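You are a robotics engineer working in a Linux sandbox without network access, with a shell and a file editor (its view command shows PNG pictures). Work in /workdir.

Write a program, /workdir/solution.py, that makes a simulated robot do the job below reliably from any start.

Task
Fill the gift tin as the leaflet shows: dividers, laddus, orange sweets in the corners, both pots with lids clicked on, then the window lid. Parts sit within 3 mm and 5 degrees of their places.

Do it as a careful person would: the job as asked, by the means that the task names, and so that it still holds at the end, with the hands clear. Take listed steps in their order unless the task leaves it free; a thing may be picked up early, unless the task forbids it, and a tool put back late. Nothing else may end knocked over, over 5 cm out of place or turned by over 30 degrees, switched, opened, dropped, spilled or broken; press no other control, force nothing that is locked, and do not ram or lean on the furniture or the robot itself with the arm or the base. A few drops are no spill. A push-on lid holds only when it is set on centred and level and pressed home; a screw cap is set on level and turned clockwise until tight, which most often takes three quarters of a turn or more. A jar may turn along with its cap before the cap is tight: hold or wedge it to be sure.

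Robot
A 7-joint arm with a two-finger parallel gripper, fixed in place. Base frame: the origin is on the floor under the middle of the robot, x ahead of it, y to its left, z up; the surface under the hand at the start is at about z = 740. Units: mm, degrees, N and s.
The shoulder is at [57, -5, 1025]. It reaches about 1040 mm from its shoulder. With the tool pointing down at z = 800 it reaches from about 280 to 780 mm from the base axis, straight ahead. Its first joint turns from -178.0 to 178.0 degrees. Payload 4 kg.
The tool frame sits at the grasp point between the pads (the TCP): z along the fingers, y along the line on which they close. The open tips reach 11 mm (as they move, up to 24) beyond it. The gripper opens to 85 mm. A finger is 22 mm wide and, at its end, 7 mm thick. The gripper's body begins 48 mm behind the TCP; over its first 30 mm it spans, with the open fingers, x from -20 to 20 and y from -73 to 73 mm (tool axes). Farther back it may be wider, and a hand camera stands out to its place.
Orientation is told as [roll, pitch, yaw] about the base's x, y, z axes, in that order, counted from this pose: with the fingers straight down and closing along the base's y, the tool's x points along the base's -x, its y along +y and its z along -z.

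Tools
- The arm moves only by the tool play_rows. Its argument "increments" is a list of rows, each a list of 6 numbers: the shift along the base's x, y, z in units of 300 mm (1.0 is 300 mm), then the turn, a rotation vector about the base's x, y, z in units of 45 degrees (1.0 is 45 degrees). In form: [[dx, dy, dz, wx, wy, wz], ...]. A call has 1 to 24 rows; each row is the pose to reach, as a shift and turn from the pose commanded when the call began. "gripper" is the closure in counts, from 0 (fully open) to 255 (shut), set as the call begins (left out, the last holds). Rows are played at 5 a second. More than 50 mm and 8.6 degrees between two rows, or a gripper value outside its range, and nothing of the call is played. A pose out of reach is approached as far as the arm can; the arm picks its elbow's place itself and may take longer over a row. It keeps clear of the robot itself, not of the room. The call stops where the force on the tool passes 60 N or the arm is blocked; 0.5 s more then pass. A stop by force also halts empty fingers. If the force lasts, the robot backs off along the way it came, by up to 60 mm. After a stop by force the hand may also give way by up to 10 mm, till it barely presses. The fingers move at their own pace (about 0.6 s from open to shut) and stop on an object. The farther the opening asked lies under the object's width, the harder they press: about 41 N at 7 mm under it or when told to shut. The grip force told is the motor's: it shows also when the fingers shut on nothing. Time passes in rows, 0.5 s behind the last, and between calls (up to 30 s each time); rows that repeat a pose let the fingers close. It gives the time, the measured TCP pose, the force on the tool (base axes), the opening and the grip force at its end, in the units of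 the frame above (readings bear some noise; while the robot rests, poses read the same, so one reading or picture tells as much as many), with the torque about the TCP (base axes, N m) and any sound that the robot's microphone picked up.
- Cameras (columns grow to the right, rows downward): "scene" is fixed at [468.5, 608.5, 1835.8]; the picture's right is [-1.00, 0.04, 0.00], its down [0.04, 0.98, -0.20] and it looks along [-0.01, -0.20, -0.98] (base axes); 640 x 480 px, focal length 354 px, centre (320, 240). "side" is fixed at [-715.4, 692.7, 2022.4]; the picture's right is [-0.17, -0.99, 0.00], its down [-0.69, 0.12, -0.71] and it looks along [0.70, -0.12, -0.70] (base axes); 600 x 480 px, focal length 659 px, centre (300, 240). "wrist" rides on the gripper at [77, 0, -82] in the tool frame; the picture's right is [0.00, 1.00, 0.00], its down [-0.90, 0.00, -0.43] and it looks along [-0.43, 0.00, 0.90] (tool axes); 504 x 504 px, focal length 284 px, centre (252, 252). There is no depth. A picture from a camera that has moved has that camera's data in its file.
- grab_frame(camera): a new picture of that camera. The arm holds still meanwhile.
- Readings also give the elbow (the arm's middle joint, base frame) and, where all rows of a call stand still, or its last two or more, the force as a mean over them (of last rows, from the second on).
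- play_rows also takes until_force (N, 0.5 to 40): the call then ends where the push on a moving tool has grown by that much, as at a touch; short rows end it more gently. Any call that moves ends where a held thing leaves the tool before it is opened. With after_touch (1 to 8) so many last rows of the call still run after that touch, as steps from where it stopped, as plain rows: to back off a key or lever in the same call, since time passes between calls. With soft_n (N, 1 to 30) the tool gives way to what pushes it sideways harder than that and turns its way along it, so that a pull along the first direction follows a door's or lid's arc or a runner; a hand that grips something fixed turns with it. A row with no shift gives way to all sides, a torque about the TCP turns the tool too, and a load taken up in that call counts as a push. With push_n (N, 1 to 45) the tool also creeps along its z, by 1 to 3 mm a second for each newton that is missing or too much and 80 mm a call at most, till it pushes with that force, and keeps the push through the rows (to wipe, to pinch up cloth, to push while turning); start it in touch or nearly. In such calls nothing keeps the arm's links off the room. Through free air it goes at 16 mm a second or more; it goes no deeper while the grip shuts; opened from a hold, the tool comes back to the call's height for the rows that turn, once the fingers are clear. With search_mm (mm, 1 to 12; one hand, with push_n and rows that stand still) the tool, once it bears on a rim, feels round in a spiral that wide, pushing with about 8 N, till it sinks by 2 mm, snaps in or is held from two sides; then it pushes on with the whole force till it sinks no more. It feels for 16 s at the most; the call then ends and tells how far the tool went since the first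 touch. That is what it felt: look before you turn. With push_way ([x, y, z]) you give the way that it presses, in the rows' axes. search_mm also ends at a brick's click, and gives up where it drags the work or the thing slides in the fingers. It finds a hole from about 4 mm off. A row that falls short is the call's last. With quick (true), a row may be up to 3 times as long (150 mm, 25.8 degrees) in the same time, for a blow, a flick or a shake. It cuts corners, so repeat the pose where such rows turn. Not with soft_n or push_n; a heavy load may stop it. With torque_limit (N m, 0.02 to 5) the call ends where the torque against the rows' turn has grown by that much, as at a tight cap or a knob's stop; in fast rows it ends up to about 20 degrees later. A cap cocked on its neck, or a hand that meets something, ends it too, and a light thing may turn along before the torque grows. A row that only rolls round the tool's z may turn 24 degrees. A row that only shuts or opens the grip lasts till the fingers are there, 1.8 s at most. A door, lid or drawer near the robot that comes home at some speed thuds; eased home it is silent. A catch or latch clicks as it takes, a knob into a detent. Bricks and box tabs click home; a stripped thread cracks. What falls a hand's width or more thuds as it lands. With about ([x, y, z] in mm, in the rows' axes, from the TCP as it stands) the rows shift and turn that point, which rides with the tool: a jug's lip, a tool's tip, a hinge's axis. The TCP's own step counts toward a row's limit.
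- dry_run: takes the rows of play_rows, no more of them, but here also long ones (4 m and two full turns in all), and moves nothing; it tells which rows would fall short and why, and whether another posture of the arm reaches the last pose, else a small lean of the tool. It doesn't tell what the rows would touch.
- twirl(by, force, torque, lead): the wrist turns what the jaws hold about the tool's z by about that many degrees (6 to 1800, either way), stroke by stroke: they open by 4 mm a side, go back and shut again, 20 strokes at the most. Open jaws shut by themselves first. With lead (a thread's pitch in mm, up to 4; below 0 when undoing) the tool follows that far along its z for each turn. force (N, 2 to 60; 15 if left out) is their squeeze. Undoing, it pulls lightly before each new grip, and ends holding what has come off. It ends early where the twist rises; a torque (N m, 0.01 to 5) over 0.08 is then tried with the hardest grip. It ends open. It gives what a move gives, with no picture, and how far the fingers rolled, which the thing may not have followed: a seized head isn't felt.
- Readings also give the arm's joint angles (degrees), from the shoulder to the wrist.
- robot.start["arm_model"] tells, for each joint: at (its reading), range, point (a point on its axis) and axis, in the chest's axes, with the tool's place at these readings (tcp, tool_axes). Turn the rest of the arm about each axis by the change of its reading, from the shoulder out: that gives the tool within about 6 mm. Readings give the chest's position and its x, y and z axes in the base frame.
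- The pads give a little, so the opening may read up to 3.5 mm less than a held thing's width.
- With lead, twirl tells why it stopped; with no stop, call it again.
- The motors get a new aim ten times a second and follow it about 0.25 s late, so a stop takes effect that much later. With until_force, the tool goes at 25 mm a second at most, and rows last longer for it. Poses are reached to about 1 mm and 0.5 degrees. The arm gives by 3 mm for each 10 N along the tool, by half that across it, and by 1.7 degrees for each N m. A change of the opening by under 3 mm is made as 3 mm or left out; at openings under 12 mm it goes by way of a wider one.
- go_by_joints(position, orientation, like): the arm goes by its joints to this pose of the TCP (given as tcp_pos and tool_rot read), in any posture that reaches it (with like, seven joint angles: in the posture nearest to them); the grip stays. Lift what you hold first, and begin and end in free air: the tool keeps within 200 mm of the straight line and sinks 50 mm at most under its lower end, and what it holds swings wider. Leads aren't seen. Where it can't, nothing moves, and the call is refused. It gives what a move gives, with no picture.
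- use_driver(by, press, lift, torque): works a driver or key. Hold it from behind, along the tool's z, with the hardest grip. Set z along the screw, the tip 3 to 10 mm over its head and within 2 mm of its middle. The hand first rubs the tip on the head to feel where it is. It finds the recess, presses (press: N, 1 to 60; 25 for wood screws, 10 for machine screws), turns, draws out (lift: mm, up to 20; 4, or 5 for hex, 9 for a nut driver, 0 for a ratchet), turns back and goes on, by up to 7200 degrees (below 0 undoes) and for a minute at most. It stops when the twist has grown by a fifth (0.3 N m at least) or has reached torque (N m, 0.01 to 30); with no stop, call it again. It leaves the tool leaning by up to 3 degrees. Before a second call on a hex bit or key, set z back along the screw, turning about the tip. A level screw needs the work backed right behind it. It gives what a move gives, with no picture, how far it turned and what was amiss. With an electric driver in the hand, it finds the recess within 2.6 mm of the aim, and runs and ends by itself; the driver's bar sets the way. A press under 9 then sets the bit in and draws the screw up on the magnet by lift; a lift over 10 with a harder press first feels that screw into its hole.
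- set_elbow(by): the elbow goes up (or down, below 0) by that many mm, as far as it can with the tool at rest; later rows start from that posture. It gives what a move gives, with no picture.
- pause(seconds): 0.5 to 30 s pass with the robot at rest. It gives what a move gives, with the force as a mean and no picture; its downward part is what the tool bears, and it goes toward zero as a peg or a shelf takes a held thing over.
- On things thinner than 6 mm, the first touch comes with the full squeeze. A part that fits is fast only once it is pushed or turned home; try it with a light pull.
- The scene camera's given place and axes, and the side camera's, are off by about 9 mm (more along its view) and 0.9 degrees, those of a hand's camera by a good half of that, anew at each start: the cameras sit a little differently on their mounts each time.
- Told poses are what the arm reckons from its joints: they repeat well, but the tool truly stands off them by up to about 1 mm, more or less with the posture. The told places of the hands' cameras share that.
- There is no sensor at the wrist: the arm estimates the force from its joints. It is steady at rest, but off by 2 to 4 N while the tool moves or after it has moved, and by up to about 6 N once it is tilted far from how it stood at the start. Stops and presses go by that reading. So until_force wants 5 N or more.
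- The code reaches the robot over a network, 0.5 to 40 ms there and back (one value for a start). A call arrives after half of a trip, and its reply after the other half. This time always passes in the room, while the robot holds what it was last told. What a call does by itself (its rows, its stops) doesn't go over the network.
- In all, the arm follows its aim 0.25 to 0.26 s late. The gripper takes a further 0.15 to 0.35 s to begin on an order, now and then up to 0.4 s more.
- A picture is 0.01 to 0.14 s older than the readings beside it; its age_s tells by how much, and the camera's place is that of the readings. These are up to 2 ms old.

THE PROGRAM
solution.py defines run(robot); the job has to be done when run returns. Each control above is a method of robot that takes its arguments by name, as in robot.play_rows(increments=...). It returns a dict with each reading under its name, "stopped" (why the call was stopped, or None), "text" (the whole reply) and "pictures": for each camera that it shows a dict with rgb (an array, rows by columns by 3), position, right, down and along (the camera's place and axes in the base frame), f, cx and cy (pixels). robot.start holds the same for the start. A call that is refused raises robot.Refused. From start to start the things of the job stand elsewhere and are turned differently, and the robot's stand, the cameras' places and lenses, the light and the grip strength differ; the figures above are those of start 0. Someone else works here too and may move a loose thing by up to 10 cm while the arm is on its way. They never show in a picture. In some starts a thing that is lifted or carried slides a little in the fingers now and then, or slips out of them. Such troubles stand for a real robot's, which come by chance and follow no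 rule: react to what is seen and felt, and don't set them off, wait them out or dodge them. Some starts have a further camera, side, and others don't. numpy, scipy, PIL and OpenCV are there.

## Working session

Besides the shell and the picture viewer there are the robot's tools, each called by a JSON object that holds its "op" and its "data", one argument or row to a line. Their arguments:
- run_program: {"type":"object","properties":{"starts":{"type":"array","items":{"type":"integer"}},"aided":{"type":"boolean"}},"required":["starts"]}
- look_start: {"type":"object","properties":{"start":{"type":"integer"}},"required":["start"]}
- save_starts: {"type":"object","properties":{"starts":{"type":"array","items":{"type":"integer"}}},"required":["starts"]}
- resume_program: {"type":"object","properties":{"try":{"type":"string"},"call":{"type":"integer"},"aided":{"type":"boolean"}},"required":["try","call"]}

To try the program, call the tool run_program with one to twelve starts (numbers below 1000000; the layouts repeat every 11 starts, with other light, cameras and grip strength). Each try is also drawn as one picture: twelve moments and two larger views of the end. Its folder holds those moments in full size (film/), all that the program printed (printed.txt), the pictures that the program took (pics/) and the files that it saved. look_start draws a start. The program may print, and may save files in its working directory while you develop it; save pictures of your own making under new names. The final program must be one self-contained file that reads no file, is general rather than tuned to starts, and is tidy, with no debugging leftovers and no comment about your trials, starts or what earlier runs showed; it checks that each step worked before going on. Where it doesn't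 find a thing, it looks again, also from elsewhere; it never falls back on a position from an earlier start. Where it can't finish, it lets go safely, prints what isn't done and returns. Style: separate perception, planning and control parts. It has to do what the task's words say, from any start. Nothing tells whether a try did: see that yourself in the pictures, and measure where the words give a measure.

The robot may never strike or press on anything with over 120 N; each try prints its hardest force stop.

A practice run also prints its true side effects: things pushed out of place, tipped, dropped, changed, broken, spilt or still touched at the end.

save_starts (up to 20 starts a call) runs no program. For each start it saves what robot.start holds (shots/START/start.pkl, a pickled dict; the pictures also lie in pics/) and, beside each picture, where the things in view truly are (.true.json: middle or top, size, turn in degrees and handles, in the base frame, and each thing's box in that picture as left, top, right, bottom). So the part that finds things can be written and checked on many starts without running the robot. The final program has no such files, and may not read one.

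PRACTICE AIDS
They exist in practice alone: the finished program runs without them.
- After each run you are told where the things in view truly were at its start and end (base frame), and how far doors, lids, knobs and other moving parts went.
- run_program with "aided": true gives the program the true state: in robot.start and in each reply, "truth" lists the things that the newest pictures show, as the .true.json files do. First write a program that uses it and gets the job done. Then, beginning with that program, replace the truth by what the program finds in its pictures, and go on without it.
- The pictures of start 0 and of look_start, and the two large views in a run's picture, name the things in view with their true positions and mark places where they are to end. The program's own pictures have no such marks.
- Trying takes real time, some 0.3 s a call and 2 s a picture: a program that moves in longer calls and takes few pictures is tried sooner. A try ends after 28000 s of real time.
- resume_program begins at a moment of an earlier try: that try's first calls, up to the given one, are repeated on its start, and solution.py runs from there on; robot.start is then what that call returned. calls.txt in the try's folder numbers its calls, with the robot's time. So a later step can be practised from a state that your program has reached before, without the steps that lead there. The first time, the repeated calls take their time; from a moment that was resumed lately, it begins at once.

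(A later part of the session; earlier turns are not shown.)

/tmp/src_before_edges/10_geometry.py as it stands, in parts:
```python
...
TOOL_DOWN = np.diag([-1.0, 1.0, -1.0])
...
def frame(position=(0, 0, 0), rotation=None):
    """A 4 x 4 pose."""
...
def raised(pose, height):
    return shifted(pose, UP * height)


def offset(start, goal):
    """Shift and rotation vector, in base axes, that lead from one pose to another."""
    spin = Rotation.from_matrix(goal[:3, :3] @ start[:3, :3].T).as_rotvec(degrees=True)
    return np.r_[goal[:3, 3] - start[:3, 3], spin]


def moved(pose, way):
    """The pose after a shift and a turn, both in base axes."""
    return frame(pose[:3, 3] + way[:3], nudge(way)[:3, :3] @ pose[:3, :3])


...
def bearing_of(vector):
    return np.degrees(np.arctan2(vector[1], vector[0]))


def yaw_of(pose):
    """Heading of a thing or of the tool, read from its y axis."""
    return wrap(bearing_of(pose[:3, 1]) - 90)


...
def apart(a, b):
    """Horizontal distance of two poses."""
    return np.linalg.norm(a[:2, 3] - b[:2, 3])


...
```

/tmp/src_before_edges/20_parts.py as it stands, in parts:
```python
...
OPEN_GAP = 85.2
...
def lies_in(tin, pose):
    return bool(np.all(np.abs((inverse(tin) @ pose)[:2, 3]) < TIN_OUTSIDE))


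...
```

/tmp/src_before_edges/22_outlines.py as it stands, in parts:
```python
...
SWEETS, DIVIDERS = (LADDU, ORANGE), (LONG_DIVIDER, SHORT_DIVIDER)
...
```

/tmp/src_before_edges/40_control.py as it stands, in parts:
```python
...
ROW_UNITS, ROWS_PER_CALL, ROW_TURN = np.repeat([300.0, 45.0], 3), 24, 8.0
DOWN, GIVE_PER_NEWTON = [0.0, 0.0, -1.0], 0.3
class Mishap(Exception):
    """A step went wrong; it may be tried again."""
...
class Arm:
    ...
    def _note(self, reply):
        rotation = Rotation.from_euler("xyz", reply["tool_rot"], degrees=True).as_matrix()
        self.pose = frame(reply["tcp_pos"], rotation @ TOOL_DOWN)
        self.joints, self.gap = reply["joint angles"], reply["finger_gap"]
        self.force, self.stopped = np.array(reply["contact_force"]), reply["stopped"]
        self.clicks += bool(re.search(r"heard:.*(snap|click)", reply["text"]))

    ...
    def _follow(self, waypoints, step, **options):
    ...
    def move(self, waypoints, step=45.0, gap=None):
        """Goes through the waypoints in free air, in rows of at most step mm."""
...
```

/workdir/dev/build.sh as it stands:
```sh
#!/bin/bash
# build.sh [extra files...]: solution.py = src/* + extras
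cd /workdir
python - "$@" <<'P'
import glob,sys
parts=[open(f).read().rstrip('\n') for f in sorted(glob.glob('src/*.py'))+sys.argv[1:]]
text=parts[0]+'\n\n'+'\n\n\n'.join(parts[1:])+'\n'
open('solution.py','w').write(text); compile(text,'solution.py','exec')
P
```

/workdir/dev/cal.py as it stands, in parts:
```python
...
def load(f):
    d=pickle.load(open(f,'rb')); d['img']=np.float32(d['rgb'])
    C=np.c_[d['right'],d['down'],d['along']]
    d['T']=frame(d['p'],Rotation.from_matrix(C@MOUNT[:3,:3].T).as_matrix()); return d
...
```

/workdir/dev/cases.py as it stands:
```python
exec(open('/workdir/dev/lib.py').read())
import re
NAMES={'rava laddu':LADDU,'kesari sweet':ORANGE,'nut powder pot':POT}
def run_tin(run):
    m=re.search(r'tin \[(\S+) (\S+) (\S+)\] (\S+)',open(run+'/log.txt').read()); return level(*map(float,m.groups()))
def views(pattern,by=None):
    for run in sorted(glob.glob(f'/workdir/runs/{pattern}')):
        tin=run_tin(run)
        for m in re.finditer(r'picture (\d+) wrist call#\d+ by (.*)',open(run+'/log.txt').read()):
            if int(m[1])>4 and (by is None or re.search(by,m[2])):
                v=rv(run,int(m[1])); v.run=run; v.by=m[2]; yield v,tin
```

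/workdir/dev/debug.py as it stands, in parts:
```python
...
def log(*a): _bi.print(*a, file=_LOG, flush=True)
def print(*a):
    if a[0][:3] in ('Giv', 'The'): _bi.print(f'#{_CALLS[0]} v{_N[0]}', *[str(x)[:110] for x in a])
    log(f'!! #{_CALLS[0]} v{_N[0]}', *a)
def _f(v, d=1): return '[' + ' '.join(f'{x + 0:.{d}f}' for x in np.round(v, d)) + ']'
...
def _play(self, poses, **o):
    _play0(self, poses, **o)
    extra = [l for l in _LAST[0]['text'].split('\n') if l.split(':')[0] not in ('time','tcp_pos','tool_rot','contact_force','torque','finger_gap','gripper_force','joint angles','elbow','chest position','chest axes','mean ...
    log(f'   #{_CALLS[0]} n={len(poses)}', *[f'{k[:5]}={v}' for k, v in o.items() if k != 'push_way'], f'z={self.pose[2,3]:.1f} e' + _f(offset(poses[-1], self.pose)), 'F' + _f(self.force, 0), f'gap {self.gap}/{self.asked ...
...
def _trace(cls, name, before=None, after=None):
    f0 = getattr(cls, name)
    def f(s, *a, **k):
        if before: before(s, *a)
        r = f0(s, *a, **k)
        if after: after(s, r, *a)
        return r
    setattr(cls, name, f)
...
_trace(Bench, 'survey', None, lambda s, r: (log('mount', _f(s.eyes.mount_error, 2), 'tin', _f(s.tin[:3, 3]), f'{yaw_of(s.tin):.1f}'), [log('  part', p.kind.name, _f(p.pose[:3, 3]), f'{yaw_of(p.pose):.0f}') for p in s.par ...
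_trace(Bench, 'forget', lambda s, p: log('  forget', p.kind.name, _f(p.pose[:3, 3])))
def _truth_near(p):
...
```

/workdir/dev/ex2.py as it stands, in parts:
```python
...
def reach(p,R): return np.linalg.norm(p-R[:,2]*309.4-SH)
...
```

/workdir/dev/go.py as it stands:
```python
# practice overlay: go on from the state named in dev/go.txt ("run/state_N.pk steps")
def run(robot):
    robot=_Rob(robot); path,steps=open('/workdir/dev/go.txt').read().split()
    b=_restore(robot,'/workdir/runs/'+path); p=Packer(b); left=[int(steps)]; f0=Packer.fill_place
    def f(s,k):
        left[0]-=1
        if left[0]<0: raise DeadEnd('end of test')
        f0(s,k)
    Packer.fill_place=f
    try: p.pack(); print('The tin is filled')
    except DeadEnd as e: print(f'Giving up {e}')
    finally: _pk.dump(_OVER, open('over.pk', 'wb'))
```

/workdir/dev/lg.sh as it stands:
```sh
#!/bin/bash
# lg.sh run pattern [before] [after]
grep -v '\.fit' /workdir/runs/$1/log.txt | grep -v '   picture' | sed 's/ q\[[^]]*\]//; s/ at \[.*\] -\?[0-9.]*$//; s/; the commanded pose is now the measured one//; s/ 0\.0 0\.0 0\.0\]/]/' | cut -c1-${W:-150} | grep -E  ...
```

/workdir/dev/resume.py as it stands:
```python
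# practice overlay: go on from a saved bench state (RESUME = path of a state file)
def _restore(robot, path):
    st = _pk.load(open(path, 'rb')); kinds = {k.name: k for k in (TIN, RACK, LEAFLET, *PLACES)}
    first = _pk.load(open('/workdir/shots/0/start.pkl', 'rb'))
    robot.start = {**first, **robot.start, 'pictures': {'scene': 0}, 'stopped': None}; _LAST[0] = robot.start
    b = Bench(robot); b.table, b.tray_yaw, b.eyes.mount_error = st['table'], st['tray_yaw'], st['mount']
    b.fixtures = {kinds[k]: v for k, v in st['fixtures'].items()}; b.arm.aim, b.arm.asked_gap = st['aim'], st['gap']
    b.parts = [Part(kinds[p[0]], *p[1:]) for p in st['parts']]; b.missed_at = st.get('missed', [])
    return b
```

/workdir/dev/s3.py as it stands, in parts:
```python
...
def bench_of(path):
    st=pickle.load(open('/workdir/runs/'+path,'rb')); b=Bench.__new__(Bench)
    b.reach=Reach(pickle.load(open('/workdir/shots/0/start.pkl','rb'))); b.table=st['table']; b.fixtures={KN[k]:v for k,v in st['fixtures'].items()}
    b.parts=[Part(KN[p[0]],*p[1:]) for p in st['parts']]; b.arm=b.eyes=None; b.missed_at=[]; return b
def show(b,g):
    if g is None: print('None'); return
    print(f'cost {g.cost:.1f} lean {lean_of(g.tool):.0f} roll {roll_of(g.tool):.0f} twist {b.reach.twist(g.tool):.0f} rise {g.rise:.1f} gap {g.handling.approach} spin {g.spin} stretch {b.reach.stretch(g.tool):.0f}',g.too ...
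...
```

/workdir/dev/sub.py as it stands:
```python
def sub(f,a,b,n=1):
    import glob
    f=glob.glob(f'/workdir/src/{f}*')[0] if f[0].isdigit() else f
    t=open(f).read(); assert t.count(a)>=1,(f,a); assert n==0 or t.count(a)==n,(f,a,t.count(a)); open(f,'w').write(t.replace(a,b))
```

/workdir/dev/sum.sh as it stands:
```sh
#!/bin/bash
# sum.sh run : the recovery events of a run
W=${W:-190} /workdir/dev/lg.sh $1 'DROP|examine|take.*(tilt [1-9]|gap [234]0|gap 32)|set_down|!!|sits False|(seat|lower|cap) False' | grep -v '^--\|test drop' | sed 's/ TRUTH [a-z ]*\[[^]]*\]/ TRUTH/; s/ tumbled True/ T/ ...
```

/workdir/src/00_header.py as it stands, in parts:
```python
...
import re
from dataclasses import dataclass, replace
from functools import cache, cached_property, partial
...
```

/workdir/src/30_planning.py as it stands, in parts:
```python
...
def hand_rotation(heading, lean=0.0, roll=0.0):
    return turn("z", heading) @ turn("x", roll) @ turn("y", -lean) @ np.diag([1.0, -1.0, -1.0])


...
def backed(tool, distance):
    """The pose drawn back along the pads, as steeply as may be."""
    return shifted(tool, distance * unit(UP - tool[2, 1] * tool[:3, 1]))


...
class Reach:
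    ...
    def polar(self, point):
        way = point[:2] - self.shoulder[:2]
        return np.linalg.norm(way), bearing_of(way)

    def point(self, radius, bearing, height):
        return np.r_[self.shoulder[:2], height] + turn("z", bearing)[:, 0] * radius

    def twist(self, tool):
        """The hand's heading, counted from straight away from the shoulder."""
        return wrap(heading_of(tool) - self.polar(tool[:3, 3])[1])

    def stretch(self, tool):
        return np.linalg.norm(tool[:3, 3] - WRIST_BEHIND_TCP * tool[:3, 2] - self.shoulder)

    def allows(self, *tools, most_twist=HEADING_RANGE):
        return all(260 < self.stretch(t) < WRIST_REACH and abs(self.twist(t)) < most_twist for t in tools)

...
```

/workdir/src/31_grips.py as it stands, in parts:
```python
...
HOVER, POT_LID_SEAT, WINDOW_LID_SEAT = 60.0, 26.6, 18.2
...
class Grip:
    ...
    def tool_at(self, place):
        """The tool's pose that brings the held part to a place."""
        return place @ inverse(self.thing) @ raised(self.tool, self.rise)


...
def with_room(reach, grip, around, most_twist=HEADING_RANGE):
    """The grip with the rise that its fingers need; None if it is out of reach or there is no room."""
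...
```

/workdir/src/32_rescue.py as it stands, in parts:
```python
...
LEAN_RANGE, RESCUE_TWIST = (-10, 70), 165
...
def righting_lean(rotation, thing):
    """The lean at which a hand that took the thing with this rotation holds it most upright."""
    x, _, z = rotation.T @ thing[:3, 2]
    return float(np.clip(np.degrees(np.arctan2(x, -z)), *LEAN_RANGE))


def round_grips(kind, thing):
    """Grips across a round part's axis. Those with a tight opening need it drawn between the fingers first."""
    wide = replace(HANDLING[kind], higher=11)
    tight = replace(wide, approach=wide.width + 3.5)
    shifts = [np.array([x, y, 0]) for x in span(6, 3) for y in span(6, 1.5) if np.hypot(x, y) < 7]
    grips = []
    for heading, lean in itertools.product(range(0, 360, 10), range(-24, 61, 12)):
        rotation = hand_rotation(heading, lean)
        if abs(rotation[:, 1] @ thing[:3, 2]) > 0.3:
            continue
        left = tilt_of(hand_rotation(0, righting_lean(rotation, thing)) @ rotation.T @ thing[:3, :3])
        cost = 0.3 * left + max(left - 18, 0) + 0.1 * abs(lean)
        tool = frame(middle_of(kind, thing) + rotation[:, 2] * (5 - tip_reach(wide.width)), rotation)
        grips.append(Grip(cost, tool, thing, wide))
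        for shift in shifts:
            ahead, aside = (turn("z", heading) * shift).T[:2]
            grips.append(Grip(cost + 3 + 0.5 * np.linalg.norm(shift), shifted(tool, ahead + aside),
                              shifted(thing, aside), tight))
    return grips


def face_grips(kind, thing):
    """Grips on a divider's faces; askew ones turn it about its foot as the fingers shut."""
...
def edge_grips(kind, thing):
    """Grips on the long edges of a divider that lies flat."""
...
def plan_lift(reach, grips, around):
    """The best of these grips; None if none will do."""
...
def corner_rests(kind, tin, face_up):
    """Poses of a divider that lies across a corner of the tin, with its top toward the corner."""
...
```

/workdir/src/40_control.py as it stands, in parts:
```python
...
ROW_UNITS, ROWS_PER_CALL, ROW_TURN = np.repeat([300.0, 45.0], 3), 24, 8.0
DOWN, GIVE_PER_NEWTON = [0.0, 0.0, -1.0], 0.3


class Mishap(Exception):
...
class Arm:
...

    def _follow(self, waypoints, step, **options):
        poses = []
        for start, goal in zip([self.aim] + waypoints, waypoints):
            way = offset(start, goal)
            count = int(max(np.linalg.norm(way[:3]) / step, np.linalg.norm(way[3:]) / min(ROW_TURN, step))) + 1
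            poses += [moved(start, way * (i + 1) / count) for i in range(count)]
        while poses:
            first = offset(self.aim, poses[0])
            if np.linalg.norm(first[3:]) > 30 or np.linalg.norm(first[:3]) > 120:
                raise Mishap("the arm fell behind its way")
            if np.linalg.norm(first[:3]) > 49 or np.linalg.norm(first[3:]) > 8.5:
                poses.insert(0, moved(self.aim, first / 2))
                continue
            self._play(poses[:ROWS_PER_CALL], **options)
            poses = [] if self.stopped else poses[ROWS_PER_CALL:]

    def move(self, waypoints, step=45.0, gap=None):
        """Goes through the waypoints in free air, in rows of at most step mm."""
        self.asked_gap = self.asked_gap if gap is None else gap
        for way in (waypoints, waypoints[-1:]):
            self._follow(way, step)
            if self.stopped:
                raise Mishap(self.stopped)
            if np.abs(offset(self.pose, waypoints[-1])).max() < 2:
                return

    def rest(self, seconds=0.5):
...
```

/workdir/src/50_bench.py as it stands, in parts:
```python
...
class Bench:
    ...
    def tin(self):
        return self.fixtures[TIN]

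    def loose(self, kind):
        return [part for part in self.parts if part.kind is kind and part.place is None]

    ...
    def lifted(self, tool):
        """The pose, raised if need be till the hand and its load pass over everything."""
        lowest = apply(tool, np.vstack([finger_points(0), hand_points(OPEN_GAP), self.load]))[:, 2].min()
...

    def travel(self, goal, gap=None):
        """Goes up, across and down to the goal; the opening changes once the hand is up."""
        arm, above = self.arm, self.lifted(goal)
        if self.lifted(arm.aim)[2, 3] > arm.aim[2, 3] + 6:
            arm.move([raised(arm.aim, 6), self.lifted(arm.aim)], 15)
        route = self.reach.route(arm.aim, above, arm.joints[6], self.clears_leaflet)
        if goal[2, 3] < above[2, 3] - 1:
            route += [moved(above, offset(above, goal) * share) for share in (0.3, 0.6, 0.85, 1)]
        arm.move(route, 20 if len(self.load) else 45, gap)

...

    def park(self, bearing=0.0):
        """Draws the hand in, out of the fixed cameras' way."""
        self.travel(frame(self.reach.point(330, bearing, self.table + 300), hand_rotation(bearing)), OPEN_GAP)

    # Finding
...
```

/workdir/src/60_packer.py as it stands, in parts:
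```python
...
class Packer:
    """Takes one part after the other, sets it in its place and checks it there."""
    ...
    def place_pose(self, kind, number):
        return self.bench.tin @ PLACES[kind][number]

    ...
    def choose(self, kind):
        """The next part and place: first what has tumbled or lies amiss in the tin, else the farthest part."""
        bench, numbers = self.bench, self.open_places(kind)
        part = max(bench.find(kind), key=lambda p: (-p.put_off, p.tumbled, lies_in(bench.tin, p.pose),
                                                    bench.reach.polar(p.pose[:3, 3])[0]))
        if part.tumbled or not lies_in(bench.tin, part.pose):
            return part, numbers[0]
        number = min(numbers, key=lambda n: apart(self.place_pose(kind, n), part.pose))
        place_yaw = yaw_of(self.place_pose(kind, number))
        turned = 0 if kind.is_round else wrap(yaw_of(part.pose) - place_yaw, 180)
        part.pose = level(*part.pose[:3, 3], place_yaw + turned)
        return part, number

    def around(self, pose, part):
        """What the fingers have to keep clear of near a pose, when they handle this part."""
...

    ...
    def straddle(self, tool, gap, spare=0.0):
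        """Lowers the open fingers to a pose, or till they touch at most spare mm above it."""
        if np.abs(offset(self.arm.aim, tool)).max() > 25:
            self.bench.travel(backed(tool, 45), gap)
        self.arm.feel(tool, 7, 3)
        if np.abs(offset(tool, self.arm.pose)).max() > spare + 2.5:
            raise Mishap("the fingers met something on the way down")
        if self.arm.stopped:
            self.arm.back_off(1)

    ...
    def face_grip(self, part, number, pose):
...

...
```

```bash
cd /workdir; grep -v '\.fit\|   fit\|picture' runs/025_start35/log.txt | grep -A22 'take laddu cost 32.9' | sed 's/ e\[[^]]*\] F\[[^]]*\]//' | cut -c1-150; python - <<'P'
import pickle,re,glob,numpy as np
s=pickle.load(open('/workdir/shots/0/start.pkl','rb')); print(s['arm_model']['range'], s['arm_model']['at'])
for k in (1,2,3,4,5,6,7,8,9,10):
    try: s=pickle.load(open(f'/workdir/shots/{k}/start.pkl','rb')); print(k,s['joint angles'],s['tcp_pos'])
    except Exception as e: print(e)
for f in sorted(glob.glob('/workdir/runs/0[12]*/log.txt')):
    q=np.array([[float(v) for v in m.split()] for m in re.findall(r' q\[([^]]*)\]',open(f).read())])
    if len(q)>150: print(f[14:25],len(q),q.min(0).astype(int),q.max(0).astype(int), 'oor',open(f).read().count('out of reach'))
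P
```

```text
  take laddu cost 32.9 at [690.3 -116.9 770.2] tilt 100 lean -12 roll -0 twist 110 rise 8.4 gap 40 spin 0.0 stretch 618 in hand [0.0 6.0 17.6]
   #474 n=3 until=7 z=794.0 gap 40.3/40 g0 q[-10 57 -12 65 26 58 90] stopped in row 3: touch
   #475 n=1 z=794.9 gap 40.3/40 g0 q[-10 57 -12 65 26 58 90] 
   #476 n=3 z=795.0 gap 34.0/28 g17 q[-10 57 -12 65 26 58 90] 
  set_down [583.3 -670.0 744.2] tilt 20 lean 70 twist 0
   #477 n=4 z=844.8 gap 34.0/28 g17 q[-11 53 -13 63 25 64 92] 
   #478 n=24 z=836.2 gap 34.0/28 g18 q[-56 62 -23 58 -15 44 69] 
   #479 n=24 z=800.5 gap 34.0/28 g17 q[-81 85 -57 82 -8 -45 65] 
   #480 n=1 z=793.9 gap 34.0/28 g18 q[-81 86 -57 82 -7 -45 65] 
   #481 n=14 until=6 z=765.4 gap 33.3/28 g15 q[-80 89 -56 80 -3 -46 63] 
   #482 n=1 z=765.1 gap 33.3/28 g16 q[-80 90 -57 80 -2 -46 63] 
   #483 n=3 z=763.3 gap 52.5/52 g0 q[-80 90 -57 80 -4 -46 64] 
   #484 n=5 z=819.6 gap 52.5/52 g0 q[-81 83 -57 83 -10 -45 66] 
   #485 n=9 z=838.8 gap 85.1/85 g0 q[-61 74 -60 36 -119 -72 162] 
   #488 n=3 z=828.0 gap 85.1/85 g0 q[-65 76 -58 35 -114 -58 159] 
   #491 n=3 z=838.7 gap 85.1/85 g0 q[-70 74 -60 37 -118 -71 161] 
  examine laddu v84 [587.5 -679.5 760.0] tilt 0 x 46 up 0 tumbled False TRUTH rava laddu [586.0, -680.0, 759.0] d[-1.5 -0.5 -1.0] yaw 102.0 tilt 0
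===== laddu 1 t=884
   #494 n=4 z=845.6 gap 85.1/85 g0 q[-65 78 -64 30 -116 -59 174] 
  take laddu cost 14.4 at [587.5 -679.7 760.0] tilt 0 lean 30 roll 0 twist 8 rise 0.0 gap 52 spin 0 stretch 703 in hand [-8.2 0.0 24.8]
   #497 n=1 z=830.6 gap 52.5/52 g0 q[-66 79 -64 31 -115 -57 173] 
   #498 n=15 until=7 z=785.4 gap 52.5/52 g0 q[-66 82 -62 33 -113 -53 171] 
   #499 n=3 z=785.3 gap 35.3/28 g23 q[-66 82 -62 33 -113 -53 171] 
[[-175.0, 175.0], [-126.0, 126.0], [-175.0, 175.0], [2.0, 145.0], [-175.0, 175.0], [-117.0, 117.0], [-175.0, 175.0]] [-31.82, 25.38, -70.3, 82.66, 23.8, 88.39, 142.75]
1 [-12.7, 33.8, -48.6, 79.4, 25.3, 78.0, 143.9] [527.9, 128.3, 1004.4]
2 [-31.8, 25.4, -70.3, 82.7, 23.8, 88.4, 142.7] [450.0, 94.6, 1091.7]
3 [-47.0, 48.2, -98.0, 92.1, 47.9, 94.4, 129.8] [460.8, 7.2, 1029.6]
4 [95.1, 25.0, -12.5, 84.3, 5.5, 71.3, 71.8] [-49.8, 457.1, 997.0]
5 [74.8, 18.6, 0.6, 84.7, -0.2, 76.7, 105.8] [177.1, 424.4, 1041.5]
6 [-25.9, 24.2, -66.1, 84.5, 22.1, 85.6, 140.0] [442.0, 124.5, 1079.5]
7 [-2.6, 28.0, 39.4, 76.2, -17.5, 81.9, -138.9] [498.7, -216.2, 1038.9]
8 [-34.8, 26.2, 9.9, 80.6, -4.5, 73.6, -135.0] [428.1, -319.4, 1002.6]
9 [48.6, 23.9, -6.5, 81.3, 2.7, 74.9, 124.7] [344.2, 377.4, 1018.6]
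10 [16.6, 17.6, 33.8, 80.9, -9.7, 84.4, -163.1] [487.9, -54.1, 1084.0]
010_start3/ 455 [ -71    5  -65   30    2   43 -126] [ 19  74  -6 104  55  85  71] oor 0
010_start4/ 557 [-99   4 -89  29 -28  37 -81] [ 99  73  44 119  59  86  98] oor 0
012_start22 561 [ 17   3 -14  30 -31 -36 -80] [ 90  77  47 118   2  85  99] oor 0
012_start23 620 [-45   4 -44  28 -22  14 -84] [ 23  75  34 104  16  92 115] oor 0
012_start24 529 [-49   5 -57  29 -44 -12 -95] [ 38  86  88 113  26  82  80] oor 0
012_start27 560 [ -54    4 -168    1 -145  -98  -78] [ 94  96  93 105 118 115 110] oor 19
012_start29 486 [-52   5 -40  29  -4 -19 -98] [ 27  80  14 110  27  86  98] oor 0
012_start30 425 [-46   4 -48  28  -4  25 -93] [ 23  74  15 105  34  87 104] oor 0
013_start23 338 [-42   4 -31  28 -22  19 -84] [ 25  75  34 115  19  92 117] oor 0
013_start24 333 [-53   5 -46  29   1 -18 -95] [ 14  78  36 117  42  84  80] oor 0
020_start33 226 [-62   4 -78  36 -54  20 -88] [ 82  95  28 108  50  91  92] oor 0
020_start34 396 [-47   4 -32  29 -32  15 -87] [ 32  74  46 113  30  89  97] oor 0
020_start35 601 [ -63    4  -82   29  -28  -15 -102] [ 70  89  75 124  70  99 122] oor 0
023_start33 789 [-16   4 -34  35 -56  20 -88] [ 81  73  28 121  28  82 130] oor 0
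023_start34 449 [-47   4  -9  30 -43  16 -78] [ 33  74  45 122   9  86  98] oor 0
023_start36 466 [ -76    6  -55   30  -14   18 -103] [ 15  70  14 116  47  82  74] oor 0
025_start35 576 [-105    4 -115   28 -136 -118  -95] [ 61  96  72 145  26  82 176] oor 45
025_start37 354 [ -1   4 -19  31 -85   7 -82] [ 97  72  48 137  11  85 110] oor 0
025_start38 629 [ -18    3  -76   27  -40  -44 -111] [ 85  94  49 117  48  86 107] oor 0
```

```bash
cd /workdir; ls runs/025_start34/state_*; cat > /tmp/a.py <<'P'
import sys; sys.argv=sys.argv[:1]
exec(open('/workdir/dev/s3.py').read())
b=bench_of('025_start34/state_78.pk'); p=Packer(b)
print('tin',b.tin[:3,3],yaw_of(b.tin))
for q in b.parts:
    if q.kind in DIVIDERS: print(q.kind.name,q.pose[:3,3],q.place,q.tumbled,yaw_of(q.pose))
part=[q for q in b.parts if q.tumbled][0]; kind=part.kind
g=plan_lift(b.reach,edge_grips(kind,part.pose),p.around(part.pose,part)); show(b,g); print(g.thing[2,1])
for rest in corner_rests(kind,b.tin,np.sign(g.thing[2,1])):
    tool=g.tool_at(rest); print(rest[:3,3],bearing_of(rest[:3,2]),'twist',b.reach.twist(tool),b.reach.stretch(tool)); show(b,p.face_grip(part,1,rest))
    gs=face_grips(kind,rest); ar=p.around(rest,part)
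    ok=[x for x in gs if b.reach.allows(x.tool,backed(x.tool,HOVER))]; print('   reach',len(ok),'room',sum(with_room(b.reach,x,ar) is not None for x in ok), 'twists',sorted(set(int(b.reach.twist(x.tool)/10)*10 for x in gs)))
P
python /tmp/a.py
```

```text
runs/025_start34/state_25.pk
runs/025_start34/state_35.pk
runs/025_start34/state_57.pk
runs/025_start34/state_78.pk
tin [ 634.73 -150.32  740.26] 90.06787781276523
short divider [ 634.78 -428.93  752.26] None False 4.6185238450504755
short divider [ 632.61 -402.02  752.26] None False 4.6185238450504755
short divider [ 630.43 -375.11  752.26] None False 4.6185238450504755
long divider [ 609.31 -149.51  750.06] None False 90.27260186093281
long divider [ 626.67 -303.14  742.42] None True -1.7549483624690367
cost 29.4 lean 36 roll -0 twist 34 rise 2.5 gap 32 spin 0.0 stretch 407 [ 516.85 -295.66  764.92]
-0.9999973378102538
[598.26 -67.34 774.56] 135.06787778757055 twist 61.96626280406471 421.2884269266465
cost 23.5 lean 0 roll -60 twist 47 rise 0.0 gap 32.0 spin 0 stretch 399 [602.98 -21.9  791.16]
   reach 142 room 56 twists [-130, -120, 40, 50]
[577.07 -88.57 774.56] 135.06787778757055 twist 65.26031240865325 419.4330684742978
cost 24.4 lean -0 roll 60 twist -124 rise 0.0 gap 32.0 spin 180 stretch 307 [530.94 -94.11 791.16]
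   reach 140 room 68 twists [-130, -120, -110, 40, 50, 60]
[692.23 -88.44 774.56] 45.06787780900563 twist -44.5257880259 451.11731611612316
None
   reach 0 room 0 twists [-40, -30, 130, 140]
[670.99 -67.25 774.56] 45.06787780900563 twist -46.755665007930645 437.3714058875785
None
   reach 0 room 0 twists [-40, -30, 130, 140]
[ 577.22 -212.21  774.56] -134.93212219099436 twist 161.85515582355634 833.3701902199313
cost 24.6 lean 0 roll 60 twist -18 rise 0.0 gap 32.0 spin 180 stretch 593 [ 603.99 -279.53  791.16]
   reach 105 room 52 twists [-20, -10, 150, 160]
[ 598.46 -233.4   774.56] -134.93212219099436 twist 162.63454901879845 862.4664562235542
cost 23.2 lean 0 roll 60 twist -18 rise 0.0 gap 32.0 spin 180 stretch 593 [ 603.99 -279.53  791.16]
   reach 105 room 40 twists [-20, -10, 150, 160]
[ 671.19 -233.31  774.56] -44.93212221242946 twist -121.75756241424332 825.0660565728041
None
   reach 0 room 0 twists [-110, -100, 50, 60, 70]
[ 692.38 -212.07  774.56] -44.93212221242946 twist -123.75846780374097 845.6383725763324
None
   reach 0 room 0 twists [-120, -110, -100, 50, 60, 70]
```

```bash
cd /workdir; dev/sum.sh 025_start38 | tail -22 | cut -c1-130; grep -h 'left the tool' runs/0[01]*/log.txt | wc -l; for r in runs/01[0-3]*; do grep -v '\.fit' $r/log.txt | awk -v r=$r '/=====/{k=$2" "$3} /left the tool/{print r, k, $1,$2,$3}'; done | cut -c6-
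```

```text
DROP orange [272 648 818]
examine orange v112 [278 648 762] tilt 0 x -37 up -0 U TRUTH d[0.3 0.0 0.0] tilt 0
DROP orange [426 469 844]
examine orange v123 [425 471 766] tilt 27 x -180 up 136 T TRUTH d[-0.4 0.3 -0.5] tilt 19
take orange cost 1.5 at [425 471 766] tilt 27 lean 0 roll -0 twist 88 rise 0.0 gap 52
set_down [790 209 740] tilt 2 lean 27 twist 0
examine orange v127 [792 209 757] tilt 0 x 53 up 0 U TRUTH d[-0.3 0.5 1.1] tilt 0
DROP orange [790 209 818]
examine orange v132 at [789 205 740] none
examine orange v135 at [788 200 740] none
examine orange v138 at [734 352 740] none
examine orange v141 at [673 287 740] none
examine orange v149 [775 118 758] tilt 0 x 143 up 0 U TRUTH d[0.3 -0.2 1.0] tilt 0
!! #875 v156 Window lid: stopped in row 5: the held thing left the tool.
examine window lid v158 [585 733 758] tilt 0 x 92 up 0 U TRUTH d[-12.3 -265 9.8] tilt 0
!! #898 v162 Window lid: stopped in row 5: the held thing left the tool.
examine window lid v164 [585 735 758] tilt 0 x 93 up 0 U TRUTH d[-12.9 -267 9.9] tilt 0
!! #921 v168 Window lid: stopped in row 5: the held thing left the tool.
examine window lid v170 [586 736 758] tilt 0 x 92 up 0 U TRUTH d[-13.8 -268 9.6] tilt 0
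set_down [862 170 739] tilt 0 lean 60 twist -0
examine window lid v174 [862 170 758] tilt 0 x 12 up 0 U TRUTH d[-182 189 9.7] tilt 0
!! #982 v180 The tin is filled and closed.
26
010_start3 long divider #60 n=4 z=835.3
010_start3 long divider !! Long divider:
010_start3 orange sweet #391 n=2 z=801.4
010_start3 orange sweet !! Orange sweet:
010_start4 orange sweet #349 n=14 z=845.3
010_start4 orange sweet !! Orange sweet:
012_start22 long divider #78 n=17 z=796.6
012_start22 long divider !! long divider:
012_start22 window lid #656 n=5 z=871.2
012_start22 window lid !! window lid:
012_start24 orange sweet #481 n=5 z=844.5
012_start24 orange sweet !! orange sweet:
012_start27 orange sweet #410 n=14 z=824.7
012_start27 orange sweet !! orange sweet:
012_start30 orange sweet #320 n=5 z=819.6
012_start30 orange sweet !! orange sweet:
012_start30 orange sweet #340 n=5 z=843.7
012_start30 orange sweet !! orange sweet:
013_start22 short divider #89 n=4 z=835.7
013_start22 short divider !! Short divider:
013_start24 orange sweet #447 n=24 z=847.3
013_start24 orange sweet !! Orange sweet:
```

```bash
cd /workdir; grep -v '\.fit\|picture' runs/025_start38/log.txt | sed -n '/===== window lid/,$p' | grep -A7 'take window' | sed 's/ q\[[^]]*\]//' | cut -c1-190;  grep -v '\.fit\|picture' runs/012_start22/log.txt | grep -B8 -A3 '#656' | sed 's/ q\[[^]]*\]//' | cut -c1-190; grep -h 'take window' runs/0[012]*/log.txt | cut -c1-150
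```

```text
  take window lid cost 32.4 at [584.2 732.5 758.1] tilt 0 lean 57 roll -0 twist 39 rise 0.0 gap 50 spin 180 stretch 712 in hand [-31.1 0.0 31.9]
   #872 n=1 z=846.9 e[0.1 -0.1 0.4 0.0 0.1 -0.2] F[1 -3 0] gap 50.4/50 g0 
   #873 n=16 until=7 z=801.7 e[1.0 -0.2 0.2 0.0 0.1 -0.2] F[2 -3 -2] gap 50.4/50 g0 
   #874 n=3 z=801.5 e[0.3 -0.1 -0.1 0.0 0.2 0.0] F[-1 -3 -2] gap 26.0/0 g41 
   #875 n=5 z=852.5 e[-0.3 -0.5 -11.2 -0.1 0.1 -0.1] F[2 -2 -1] gap 0.0/0 g33 stopped in row 5: the held thing left the tool
!! #875 v156 Window lid: stopped in row 5: the held thing left the tool; the commanded pose is now the measured one.
  forget window lid [584.2 732.0 739.8]
   #876 n=3 z=852.9 e[-0.2 -0.3 0.4 0.0 0.1 0.0] F[2 -2 -1] gap 41.6/42 g0 
--
  take window lid cost 24.3 at [585.3 733.4 758.2] tilt 0 lean 57 roll -0 twist 38 rise 0.0 gap 50 spin 180 stretch 712 in hand [-31.1 0.0 31.9]
   #895 n=1 z=845.7 e[-0.5 0.1 -0.9 0.3 -0.3 0.0] F[2 -1 -1] gap 49.9/50 g0 
   #896 n=15 until=7 z=801.4 e[0.6 0.1 -0.2 0.0 0.1 0.0] F[0 -3 -1] gap 49.9/50 g0 
   #897 n=3 z=801.3 e[0.1 0.2 -0.3 0.0 0.1 0.1] F[0 -2 0] gap 26.0/0 g41 
   #898 n=5 z=862.0 e[-0.1 0.5 -1.3 -0.1 0.0 0.0] F[1 -1 -1] gap 0.0/0 g33 stopped in row 5: the held thing left the tool
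!! #898 v162 Window lid: stopped in row 5: the held thing left the tool; the commanded pose is now the measured one.
  forget window lid [585.4 733.7 739.8]
   #899 n=3 z=862.4 e[-0.4 0.7 -0.5 0.0 0.1 0.1] F[2 -2 0] gap 42.4/42 g0 
--
  take window lid cost 25.5 at [586.0 735.3 758.1] tilt 0 lean 60 roll -0 twist 38 rise 0.0 gap 50 spin 180 stretch 710 in hand [-31.9 0.0 30.1]
   #918 n=1 z=845.0 e[0.5 -0.7 -0.8 0.2 0.0 0.0] F[1 -2 -1] gap 50.4/50 g0 
   #919 n=15 until=7 z=800.7 e[-0.5 -0.1 -0.1 0.2 0.0 -0.1] F[0 -2 0] gap 50.4/50 g0 
   #920 n=3 z=801.0 e[0.1 -0.5 0.3 0.1 0.0 0.0] F[2 -3 -1] gap 26.0/0 g41 
   #921 n=5 z=863.9 e[0.6 -0.4 0.7 0.0 0.0 0.0] F[2 -2 -1] gap 0.0/0 g32 stopped in row 5: the held thing left the tool
!! #921 v168 Window lid: stopped in row 5: the held thing left the tool; the commanded pose is now the measured one.
  forget window lid [586.6 735.1 739.8]
   #922 n=3 z=863.9 e[0.3 -0.1 0.5 0.1 0.0 0.0] F[1 -2 -1] gap 42.4/42 g0 
--
  take window lid cost 24.4 at [586.8 736.2 758.4] tilt 0 lean 60 roll -0 twist 38 rise 0.0 gap 50 spin 0.0 stretch 711 in hand [-31.9 0.0 30.1]
   #937 n=22 z=846.3 e[-1.0 0.7 0.2 0.0 0.2 0.0] F[2 -1 -2] gap 50.4/50 g0 
   #938 n=16 until=7 z=800.8 e[0.6 -0.3 -0.3 0.2 0.2 -0.2] F[2 -2 0] gap 50.4/50 g0 
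   #939 n=3 z=800.8 e[0.4 -0.4 -0.2 0.1 0.1 -0.1] F[1 -3 -1] gap 26.0/0 g40 
  set_down [862.1 170.5 739.8] tilt 0 lean 60 twist -0
   #940 n=5 z=862.6 e[0.1 -0.7 -0.1 -0.1 0.0 -0.1] F[2 -2 -3] gap 26.0/0 g40 
   #941 n=24 z=862.4 e[0.0 0.0 -0.2 0.0 0.3 -0.1] F[0 -1 -1] gap 26.0/0 g40 
   #942 n=21 z=825.1 e[0.5 0.0 -0.4 -0.2 -0.1 0.0] F[0 -1 0] gap 26.0/0 g41 
--
  take window lid cost 10.5 at [862.5 170.7 758.3] tilt 0 lean 24 roll 0 twist -0 rise 0.0 gap 50 spin 0 stretch 693 in hand [-14.9 0.0 45.3]
   #962 n=1 z=850.4 e[0.0 -0.6 -0.4 -0.1 0.0 -0.2] F[2 0 0] gap 49.9/50 g0 
   #963 n=15 until=7 z=805.3 e[0.2 -0.8 -0.5 -0.1 0.0 -0.2] F[0 -1 1] gap 49.9/50 g0 
   #964 n=3 z=805.7 e[0.1 -0.4 0.1 0.0 -0.1 -0.1] F[1 0 0] gap 26.0/0 g41 
   #965 n=5 z=867.7 e[-0.5 -0.1 0.1 0.0 0.0 -0.1] F[2 -2 -2] gap 26.0/0 g41 
   #966 n=24 z=862.9 e[0.1 -0.4 0.3 -0.1 0.0 0.0] F[1 -2 -2] gap 26.0/0 g41 
   TRUTH held nut powder pot [574.0, 397.0, 766.0] d[-17.3 18.9 -58.1] yaw -44.0 tilt 0
   fit window lid v179 x[0.2 0.1 0.1 0.0 -0.1 -0.2] 98/106 c0.83 at [591.1 378.1 797.2] 135.0
  plan 30.8 at [621.5 768.5 743.2] lean 51 twist 4 spin 0 side -90 stretch 703
   #649 n=2 z=825.7 e[-0.4 -0.1 0.0 0.1 -0.1 -0.1] F[-3 -3 -1] gap 42.2/42 g0 
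   #650 n=2 z=871.8 e[-0.1 -0.5 0.4 0.3 0.2 0.1] F[-5 -3 -2] gap 85.1/85 g0 
   fit window lid v82 x[-0.2 1.1 0.0 0.0 0.0 -0.4] 58/84 c0.94 at [621.1 767.4 743.2] 147.1
  plan 30.8 at [621.1 767.4 743.2] lean 51 twist 3 spin 0 side -90 stretch 702
   #653 n=1 z=856.8 e[0.1 0.0 0.4 -0.2 0.3 0.0] F[-5 -3 -2] gap 50.5/50 g0 
   #654 n=16 until=7 z=811.2 e[0.3 0.4 -0.2 0.1 -0.2 -0.1] F[-4 0 -1] gap 50.5/50 g0 
   #655 n=3 z=812.7 e[0.0 0.0 1.3 0.1 -0.1 0.0] F[-5 -2 0] gap 22.1/0 g31 
   #656 n=5 z=871.2 e[0.5 0.2 -0.4 -0.1 -0.1 -0.1] F[-2 0 0] gap 0.0/0 g25 stopped in row 5: the held thing left the tool
!! window lid: stopped in row 5: the held thing left the tool; the commanded pose is now the measured one.
  forget window lid [616.7 760.0 740.1]
   #657 n=3 z=871.0 e[0.5 0.0 -0.5 0.0 -0.1 -0.1] F[-2 0 0] gap 41.6/42 g0 
  take window lid cost 32.4 at [584.2 732.5 758.1] tilt 0 lean 57 roll -0 twist 39 rise 0.0 gap 50 spin 180 stretch 712 in hand [-31.1 0.0 31.9]
  take window lid cost 24.3 at [585.3 733.4 758.2] tilt 0 lean 57 roll -0 twist 38 rise 0.0 gap 50 spin 180 stretch 712 in hand [-31.1 0.0 31.9]
  take window lid cost 25.5 at [586.0 735.3 758.1] tilt 0 lean 60 roll -0 twist 38 rise 0.0 gap 50 spin 180 stretch 710 in hand [-31.9 0.0 30.1]
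  take window lid cost 24.4 at [586.8 736.2 758.4] tilt 0 lean 60 roll -0 twist 38 rise 0.0 gap 50 spin 0.0 stretch 711 in hand [-31.9 0.0 30.1]
  take window lid cost 10.5 at [862.5 170.7 758.3] tilt 0 lean 24 roll 0 twist -0 rise 0.0 gap 50 spin 0 stretch 693 in hand [-14.9 0.0 45.3]
```

```bash
cd /workdir; cp -r src /tmp/src_before_untangle; cat dev/sub.py; cat > /tmp/e.py <<'P'
exec(open('/workdir/dev/sub.py').read())
sub('40', '''    def _follow(self, waypoints, step, **options):
        poses = []
        for start, goal in zip([self.aim] + waypoints, waypoints):
            way = offset(start, goal)
            count = int(max(np.linalg.norm(way[:3]) / step, np.linalg.norm(way[3:]) / min(ROW_TURN, step))) + 1
            poses += [moved(start, way * (i + 1) / count) for i in range(count)]
        while poses:
            first = offset(self.aim, poses[0])
            if np.linalg.norm(first[3:]) > 30 or np.linalg.norm(first[:3]) > 120:
                raise Mishap("the arm fell behind its way")
            if np.linalg.norm(first[:3]) > 49 or np.linalg.norm(first[3:]) > 8.5:
                poses.insert(0, moved(self.aim, first / 2))
                continue
            self._play(poses[:ROWS_PER_CALL], **options)
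            poses = [] if self.stopped else poses[ROWS_PER_CALL:]
''', '''    def _follow(self, waypoints, step, **options):
        while waypoints:
            poses = []
            for start, goal in itertools.pairwise([self.aim] + waypoints):
                way = offset(start, goal)
                count = int(max(np.linalg.norm(way[:3]) / step, np.linalg.norm(way[3:]) / min(ROW_TURN, step))) + 1
                poses += [moved(start, way * (i + 1) / count) for i in range(count)]
            self._play(poses[:ROWS_PER_CALL], **options)
            waypoints = [] if self.stopped else poses[ROWS_PER_CALL:]
            if waypoints and self.misses(poses[ROWS_PER_CALL - 1]) > 15:
                raise Mishap("the arm fell behind its way")

    def misses(self, pose):
        return np.abs(offset(self.pose, pose)).max()
''')
sub('40', '''            if np.abs(offset(self.pose, waypoints[-1])).max() < 2:
                return
''', '''            if self.misses(waypoints[-1]) < 2:
                return
        if self.misses(waypoints[-1]) > 6:
            raise Mishap("the arm fell short of its goal")

    @property
    def wound_up(self):
        """Whether the elbow hangs far to one side or the wrist has turned over."""
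        return max(abs(self.joints[2]), abs(self.joints[4])) > 85

    def unwind(self, pose):
        """Goes by the joints to a pose in free air, with the elbow up and the wrist straight."""
        try:
            self._note(self.robot.go_by_joints(
                position=pose[:3, 3].tolist(), like=[bearing_of(pose[:3, 3]), *PLAIN_POSTURE],
                orientation=Rotation.from_matrix(pose[:3, :3] @ TOOL_DOWN).as_euler("xyz", degrees=True).tolist()))
        except self.robot.Refused as refusal:
            raise Mishap(f"a move was refused ({refusal})") from refusal
        self.aim = self.pose
''')
sub('40', '''DOWN, GIVE_PER_NEWTON = [0.0, 0.0, -1.0], 0.3
''', '''DOWN, GIVE_PER_NEWTON = [0.0, 0.0, -1.0], 0.3
PLAIN_POSTURE = (15.0, 0.0, 100.0, 0.0, 65.0, 0.0)
''')
sub('50', '''    def park(self, bearing=0.0):
        """Draws the hand in, out of the fixed cameras' way."""
        self.travel(frame(self.reach.point(330, bearing, self.table + 300), hand_rotation(bearing)), OPEN_GAP)
''', '''    def parking(self, bearing, twist=0.0):
        return frame(self.reach.point(330, bearing, self.table + 300), hand_rotation(bearing + twist))

    def park(self, bearing=0.0):
        """Draws the hand in, out of the fixed cameras' way."""
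        self.travel(self.parking(bearing), OPEN_GAP)

    def unwind(self):
        """Draws the empty hand in and straightens the arm there."""
        arm, bearing = self.arm, self.reach.polar(self.arm.aim[:3, 3])[1]
        with suppress(Mishap):
            self._go(self.parking(bearing, self.reach.twist(arm.aim)), OPEN_GAP)
        if arm.pose[2, 3] > self.table + 180:
            arm.unwind(self.parking(bearing))
''')
sub('50', '''    def travel(self, goal, gap=None):
        """Goes up, across and down to the goal; the opening changes once the hand is up."""
        arm, above''', '''    def travel(self, goal, gap=None):
        """Goes up, across and down to the goal; the opening changes once the hand is up."""
        if self.arm.wound_up and not len(self.load):
            self.unwind()
        self._go(goal, gap)

    def _go(self, goal, gap):
        arm, above''')
sub('00', '''from dataclasses''', '''from contextlib import suppress
from dataclasses''')
sub('60', '''        if np.abs(offset(tool, self.arm.pose)).max() > spare + 2.5:''', '''        if self.arm.misses(tool) > spare + 2.5:''')
sub('60', '''        if np.abs(offset(self.arm.aim, tool)).max() > 25:''', '''        if self.arm.misses(tool) > 25:''')
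sub('60', '''        if part.tumbled or not lies_in(bench.tin, part.pose):
            return part, numbers[0]
''', '''        if part.tumbled or not lies_in(bench.tin, part.pose):
            others = [p.pose for p in bench.loose(kind) if p is not part]
            return part, min(numbers, key=lambda n: any(apart(self.place_pose(kind, n), at) < 22 for at in others))
''')
sub('32', '''    x, _, z = rotation.T @ thing[:3, 2]
    return float(np.clip(np.degrees(np.arctan2(x, -z)), *LEAN_RANGE))''', '''    x, y, z = rotation.T @ thing[:3, 2]
    return 0.0 if abs(y) > 0.9 else float(np.clip(np.degrees(np.arctan2(x, -z)), *LEAN_RANGE))''')
sub('32', '''    """Grips across a round part's axis. Those with a tight opening need it drawn between the fingers first."""''',
'''    """Grips across a round part's axis; a sweet may also be taken by its ends, to be brought nearer.

    Those with a tight opening need the part drawn between the fingers first.
    """''')
sub('32', '''        if abs(rotation[:, 1] @ thing[:3, 2]) > 0.3:''', '''        if 0.3 < abs(rotation[:, 1] @ thing[:3, 2]) < (0.95 if kind in SWEETS else 2):''')
P
python /tmp/e.py; grep -h 'q\[' runs/025_start38/log.txt | sed -n '1,6p' | cut -c1-150; python - <<'P'
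import pickle
s=pickle.load(open('/workdir/shots/0/start.pkl','rb')); print(s['arm_model'])
P
```

```text
def sub(f,a,b,n=1):
    import glob
    f=glob.glob(f'/workdir/src/{f}*')[0] if f[0].isdigit() else f
    t=open(f).read(); assert t.count(a)>=1,(f,a); assert n==0 or t.count(a)==n,(f,a,t.count(a)); open(f,'w').write(t.replace(a,b))
   #1 n=24 z=1034.7 e[0.4 -0.3 0.7 -0.1 0.0 -0.3] F[0 1 1] gap 85.3/85 g0 q[41 6 36 103 -4 72 23] 
   #2 n=5 z=1040.2 e[-0.2 0.0 0.2 0.2 0.0 -0.1] F[0 1 1] gap 85.3/85 g0 q[37 4 40 104 -3 73 4] 
   #4 n=12 z=892.9 e[-0.3 -0.1 -1.0 -0.3 -0.1 0.2] F[1 0 0] gap 85.3/85 g0 q[48 40 24 81 -20 51 15] 
   #7 n=15 z=896.3 e[0.4 -0.6 -0.4 -0.2 -0.2 -0.2] F[0 0 0] gap 85.3/85 g0 q[57 60 49 48 -32 84 -80] 
   #10 n=24 z=897.7 e[0.3 -0.4 1.0 0.0 0.2 0.3] F[0 0 0] gap 85.3/85 g0 q[32 52 10 54 -16 73 75] 
   #11 n=5 z=896.9 e[0.2 0.3 0.2 0.0 -0.2 0.1] F[0 -1 0] gap 85.3/85 g0 q[28 55 3 47 -11 79 100] 
{'at': [-31.82, 25.38, -70.3, 82.66, 23.8, 88.39, 142.75], 'range': [[-175.0, 175.0], [-126.0, 126.0], [-175.0, 175.0], [2.0, 145.0], [-175.0, 175.0], [-117.0, 117.0], [-175.0, 175.0]], 'point': [[60.0, 0.0, -128.4], [57.2, -4.6, 0.0], [130.4, -57.5, 190.1], [203.6, -100.4, 382.7], [365.9, 30.4, 379.5], [450.1, 94.7, 376.5], [450.0, 94.8, 209.1]], 'axis': [[0.0, 0.0, 1.0], [0.5273, 0.8497, 0.0], [-0.3642, 0.226, -0.9035], [-0.5449, 0.735, 0.4035], [-0.7956, -0.6051, 0.0279], [-0.6054, 0.7959, 0.0001], [-0.0002, -0.0003, 1.0]], 'slides': [False, False, False, False, False, False, False], 'tcp': [450.0, 94.9, 67.0], 'tool_axes': [[-1.0, -0.0001, -0.0002], [-0.0001, 1.0, 0.0003], [0.0002, 0.0003, -1.0]]}
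```

```bash
cd /workdir; cat > /tmp/e.py <<'P'
exec(open('/workdir/dev/sub.py').read())
sub('50', '''    def travel(self, goal, gap=None):
        """Goes up, across and down to the goal; the opening changes once the hand is up."""
        if self.arm.wound_up and not len(self.load):
            self.unwind()
        self._go(goal, gap)

    def _go(self, goal, gap):
        arm, above = self.arm, self.lifted(goal)
        if self.lifted(arm.aim)[2, 3] > arm.aim[2, 3] + 6:
            arm.move([raised(arm.aim, 6), self.lifted(arm.aim)], 15)
''', '''    def rise(self):
        arm = self.arm
        if self.lifted(arm.aim)[2, 3] > arm.aim[2, 3] + 6:
            arm.move([raised(arm.aim, 6), self.lifted(arm.aim)], 15)

    def travel(self, goal, gap=None):
        """Goes up, across and down to the goal; the opening changes once the hand is up."""
        arm, above = self.arm, self.lifted(goal)
        if arm.wound_up and not len(self.load):
            self.unwind()
        self.rise()
''')
sub('50', '''    def parking(self, bearing, twist=0.0):
        return frame(self.reach.point(330, bearing, self.table + 300), hand_rotation(bearing + twist))
''', '''    def parking(self, bearing, twist=0.0):
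        return frame(self.reach.point(330, bearing, self.table + 300), hand_rotation(bearing + twist))
''')
sub('50', '''            self._go(self.parking(bearing, self.reach.twist(arm.aim)), OPEN_GAP)
''', '''            self.rise()
            arm.move([self.parking(bearing, self.reach.twist(arm.aim))])
''')
sub('40', '> 85', '> 75')
sub('dev/debug.py', "_trace(Bench, 'forget',", "_trace(Bench, 'unwind', lambda s: log('  unwind', _f(s.arm.joints, 0)), lambda s, r: log('  unwound', _f(s.arm.joints, 0), _f(s.arm.pose[:3, 3], 0), _LAST[0]['stopped']))\n_trace(Bench, 'forget',")
P
python /tmp/e.py; sed -i "s/'DROP|examine/'DROP|unwound|examine/" dev/sum.sh; ls runs/025_start35/state_* | tr '\n' ' '; echo "025_start35/state_550.pk 2" > dev/go.txt; dev/build.sh dev/debug.py dev/resume.py dev/go.py
```

```text
runs/025_start35/state_127.pk runs/025_start35/state_134.pk runs/025_start35/state_148.pk runs/025_start35/state_183.pk runs/025_start35/state_208.pk runs/025_start35/state_218.pk runs/025_start35/state_255.pk runs/025_start35/state_264.pk runs/025_start35/state_301.pk runs/025_start35/state_318.pk runs/025_start35/state_335.pk runs/025_start35/state_34.pk runs/025_start35/state_345.pk runs/025_start35/state_397.pk runs/025_start35/state_427.pk runs/025_start35/state_44.pk runs/025_start35/state_445.pk runs/025_start35/state_455.pk runs/025_start35/state_493.pk runs/025_start35/state_503.pk runs/025_start35/state_532.pk runs/025_start35/state_550.pk runs/025_start35/state_561.pk runs/025_start35/state_592.pk runs/025_start35/state_602.pk runs/025_start35/state_629.pk runs/025_start35/state_679.pk runs/025_start35/state_716.pk runs/025_start35/state_726.pk runs/025_start35/state_755.pk runs/025_start35/state_770.pk runs/025_start35/state_793.pk runs/025_start35/state_821.pk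 runs/025_start35/state_842.pk runs/025_start35/state_87.pk runs/025_start35/state_870.pk runs/025_start35/state_889.pk runs/025_start35/state_908.pk runs/025_start35/state_97.pk 
```

{"op": "resume_program", "data": {
  "try": "025_start35",
  "call": 550
}}

```text
start 35: the program ran to its end; ended at 979 s after 4 calls; force stops 0; side effects: none; picture: runs/026_start35/film.png
truly, at the start (base frame, mm): long divider middle [575.0, -389.0, 762.0], turned -1.0 degrees; long divider middle [575.0, -416.0, 762.0], turned -1.0 degrees; short divider middle [574.0, -443.0, 762.0], turned -1.0 degrees; short divider middle [574.0, -470.0, 762.0], turned -1.0 degrees; short divider middle [573.0, -497.0, 762.0], turned -1.0 degrees; rava laddu middle [590.0, 222.0, 762.0], turned -102.0 degrees; rava laddu middle [576.0, 157.0, 762.0], turned -102.0 degrees; rava laddu middle [562.0, 91.0, 762.0], turned -102.0 degrees; rava laddu middle [548.0, 26.0, 762.0], turned -102.0 degrees; rava laddu middle [656.0, 208.0, 762.0], turned -102.0 degrees; rava laddu middle [642.0, 142.0, 762.0], turned -102.0 degrees; kesari sweet middle [628.0, 77.0, 762.0], turned -102.0 degrees; kesari sweet middle [614.0, 11.0, 762.0], turned -102.0 degrees; kesari sweet middle [723.0, 194.0, 762.0], turned -102.0 degrees; kesari sweet middle [709.0, 128.0, 762.0], turned -102.0 degrees; nut powder pot middle [695.0, 63.0, 760.0], turned -102.0 degrees
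truly, at the end (base frame, mm): long divider middle [661.0, -201.0, 760.0], turned 90.0 degrees; long divider middle [611.0, -201.0, 760.0], turned -90.0 degrees; short divider middle [636.0, -252.0, 760.0], turned 0.0 degrees; short divider middle [636.0, -151.0, 760.0], turned 0.0 degrees; short divider middle [636.0, -202.0, 760.0], turned 0.0 degrees; rava laddu middle [584.0, -227.0, 768.0], turned -90.0 degrees; rava laddu middle [576.0, 157.0, 762.0], turned -102.0 degrees; rava laddu middle [562.0, 91.0, 762.0], turned -102.0 degrees; rava laddu middle [548.0, 26.0, 762.0], turned -102.0 degrees; rava laddu middle [586.0, -176.0, 768.0], turned -90.0 degrees; rava laddu middle [688.0, -175.0, 768.0], turned 134.0 degrees; kesari sweet middle [628.0, 77.0, 762.0], turned -102.0 degrees; kesari sweet middle [614.0, 11.0, 762.0], turned -102.0 degrees; kesari sweet middle [723.0, 194.0, 762.0], turned -102.0 degrees; kesari sweet middle [709.0, 128.0, 762.0], turned -102.0 degrees; nut powder pot middle [636.0, -176.0, 766.0], turned -89.0 degrees
#4 v0 Giving up end of test
```

```bash
cd /workdir; cut -c1-220 runs/026_start35/log.txt | head -30
```

```text
===== laddu 3 t=975
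  unwind [-65 63 -78 106 -99 -64 118]
   #1 n=7 z=1039.8 e[-0.7 -0.1 -0.3 0.1 -0.1 0.1] F[-1 -1 0] gap 84.8/85 g0 q[-82 43 -106 102 -139 -92 129] 
!! #2 v0 Laddu: a move was refused (it found no way there; nothing moved).
===== laddu 3 t=978
  unwind [-82 43 -106 102 -139 -92 129]
   #3 n=1 z=1039.8 e[0.0 -0.1 -0.3 0.1 0.1 0.0] F[-1 -1 0] gap 84.8/85 g0 q[-82 43 -106 102 -139 -92 129] 
!! #4 v0 Laddu: a move was refused (it found no way there; nothing moved).
!! #4 v0 Giving up end of test
```

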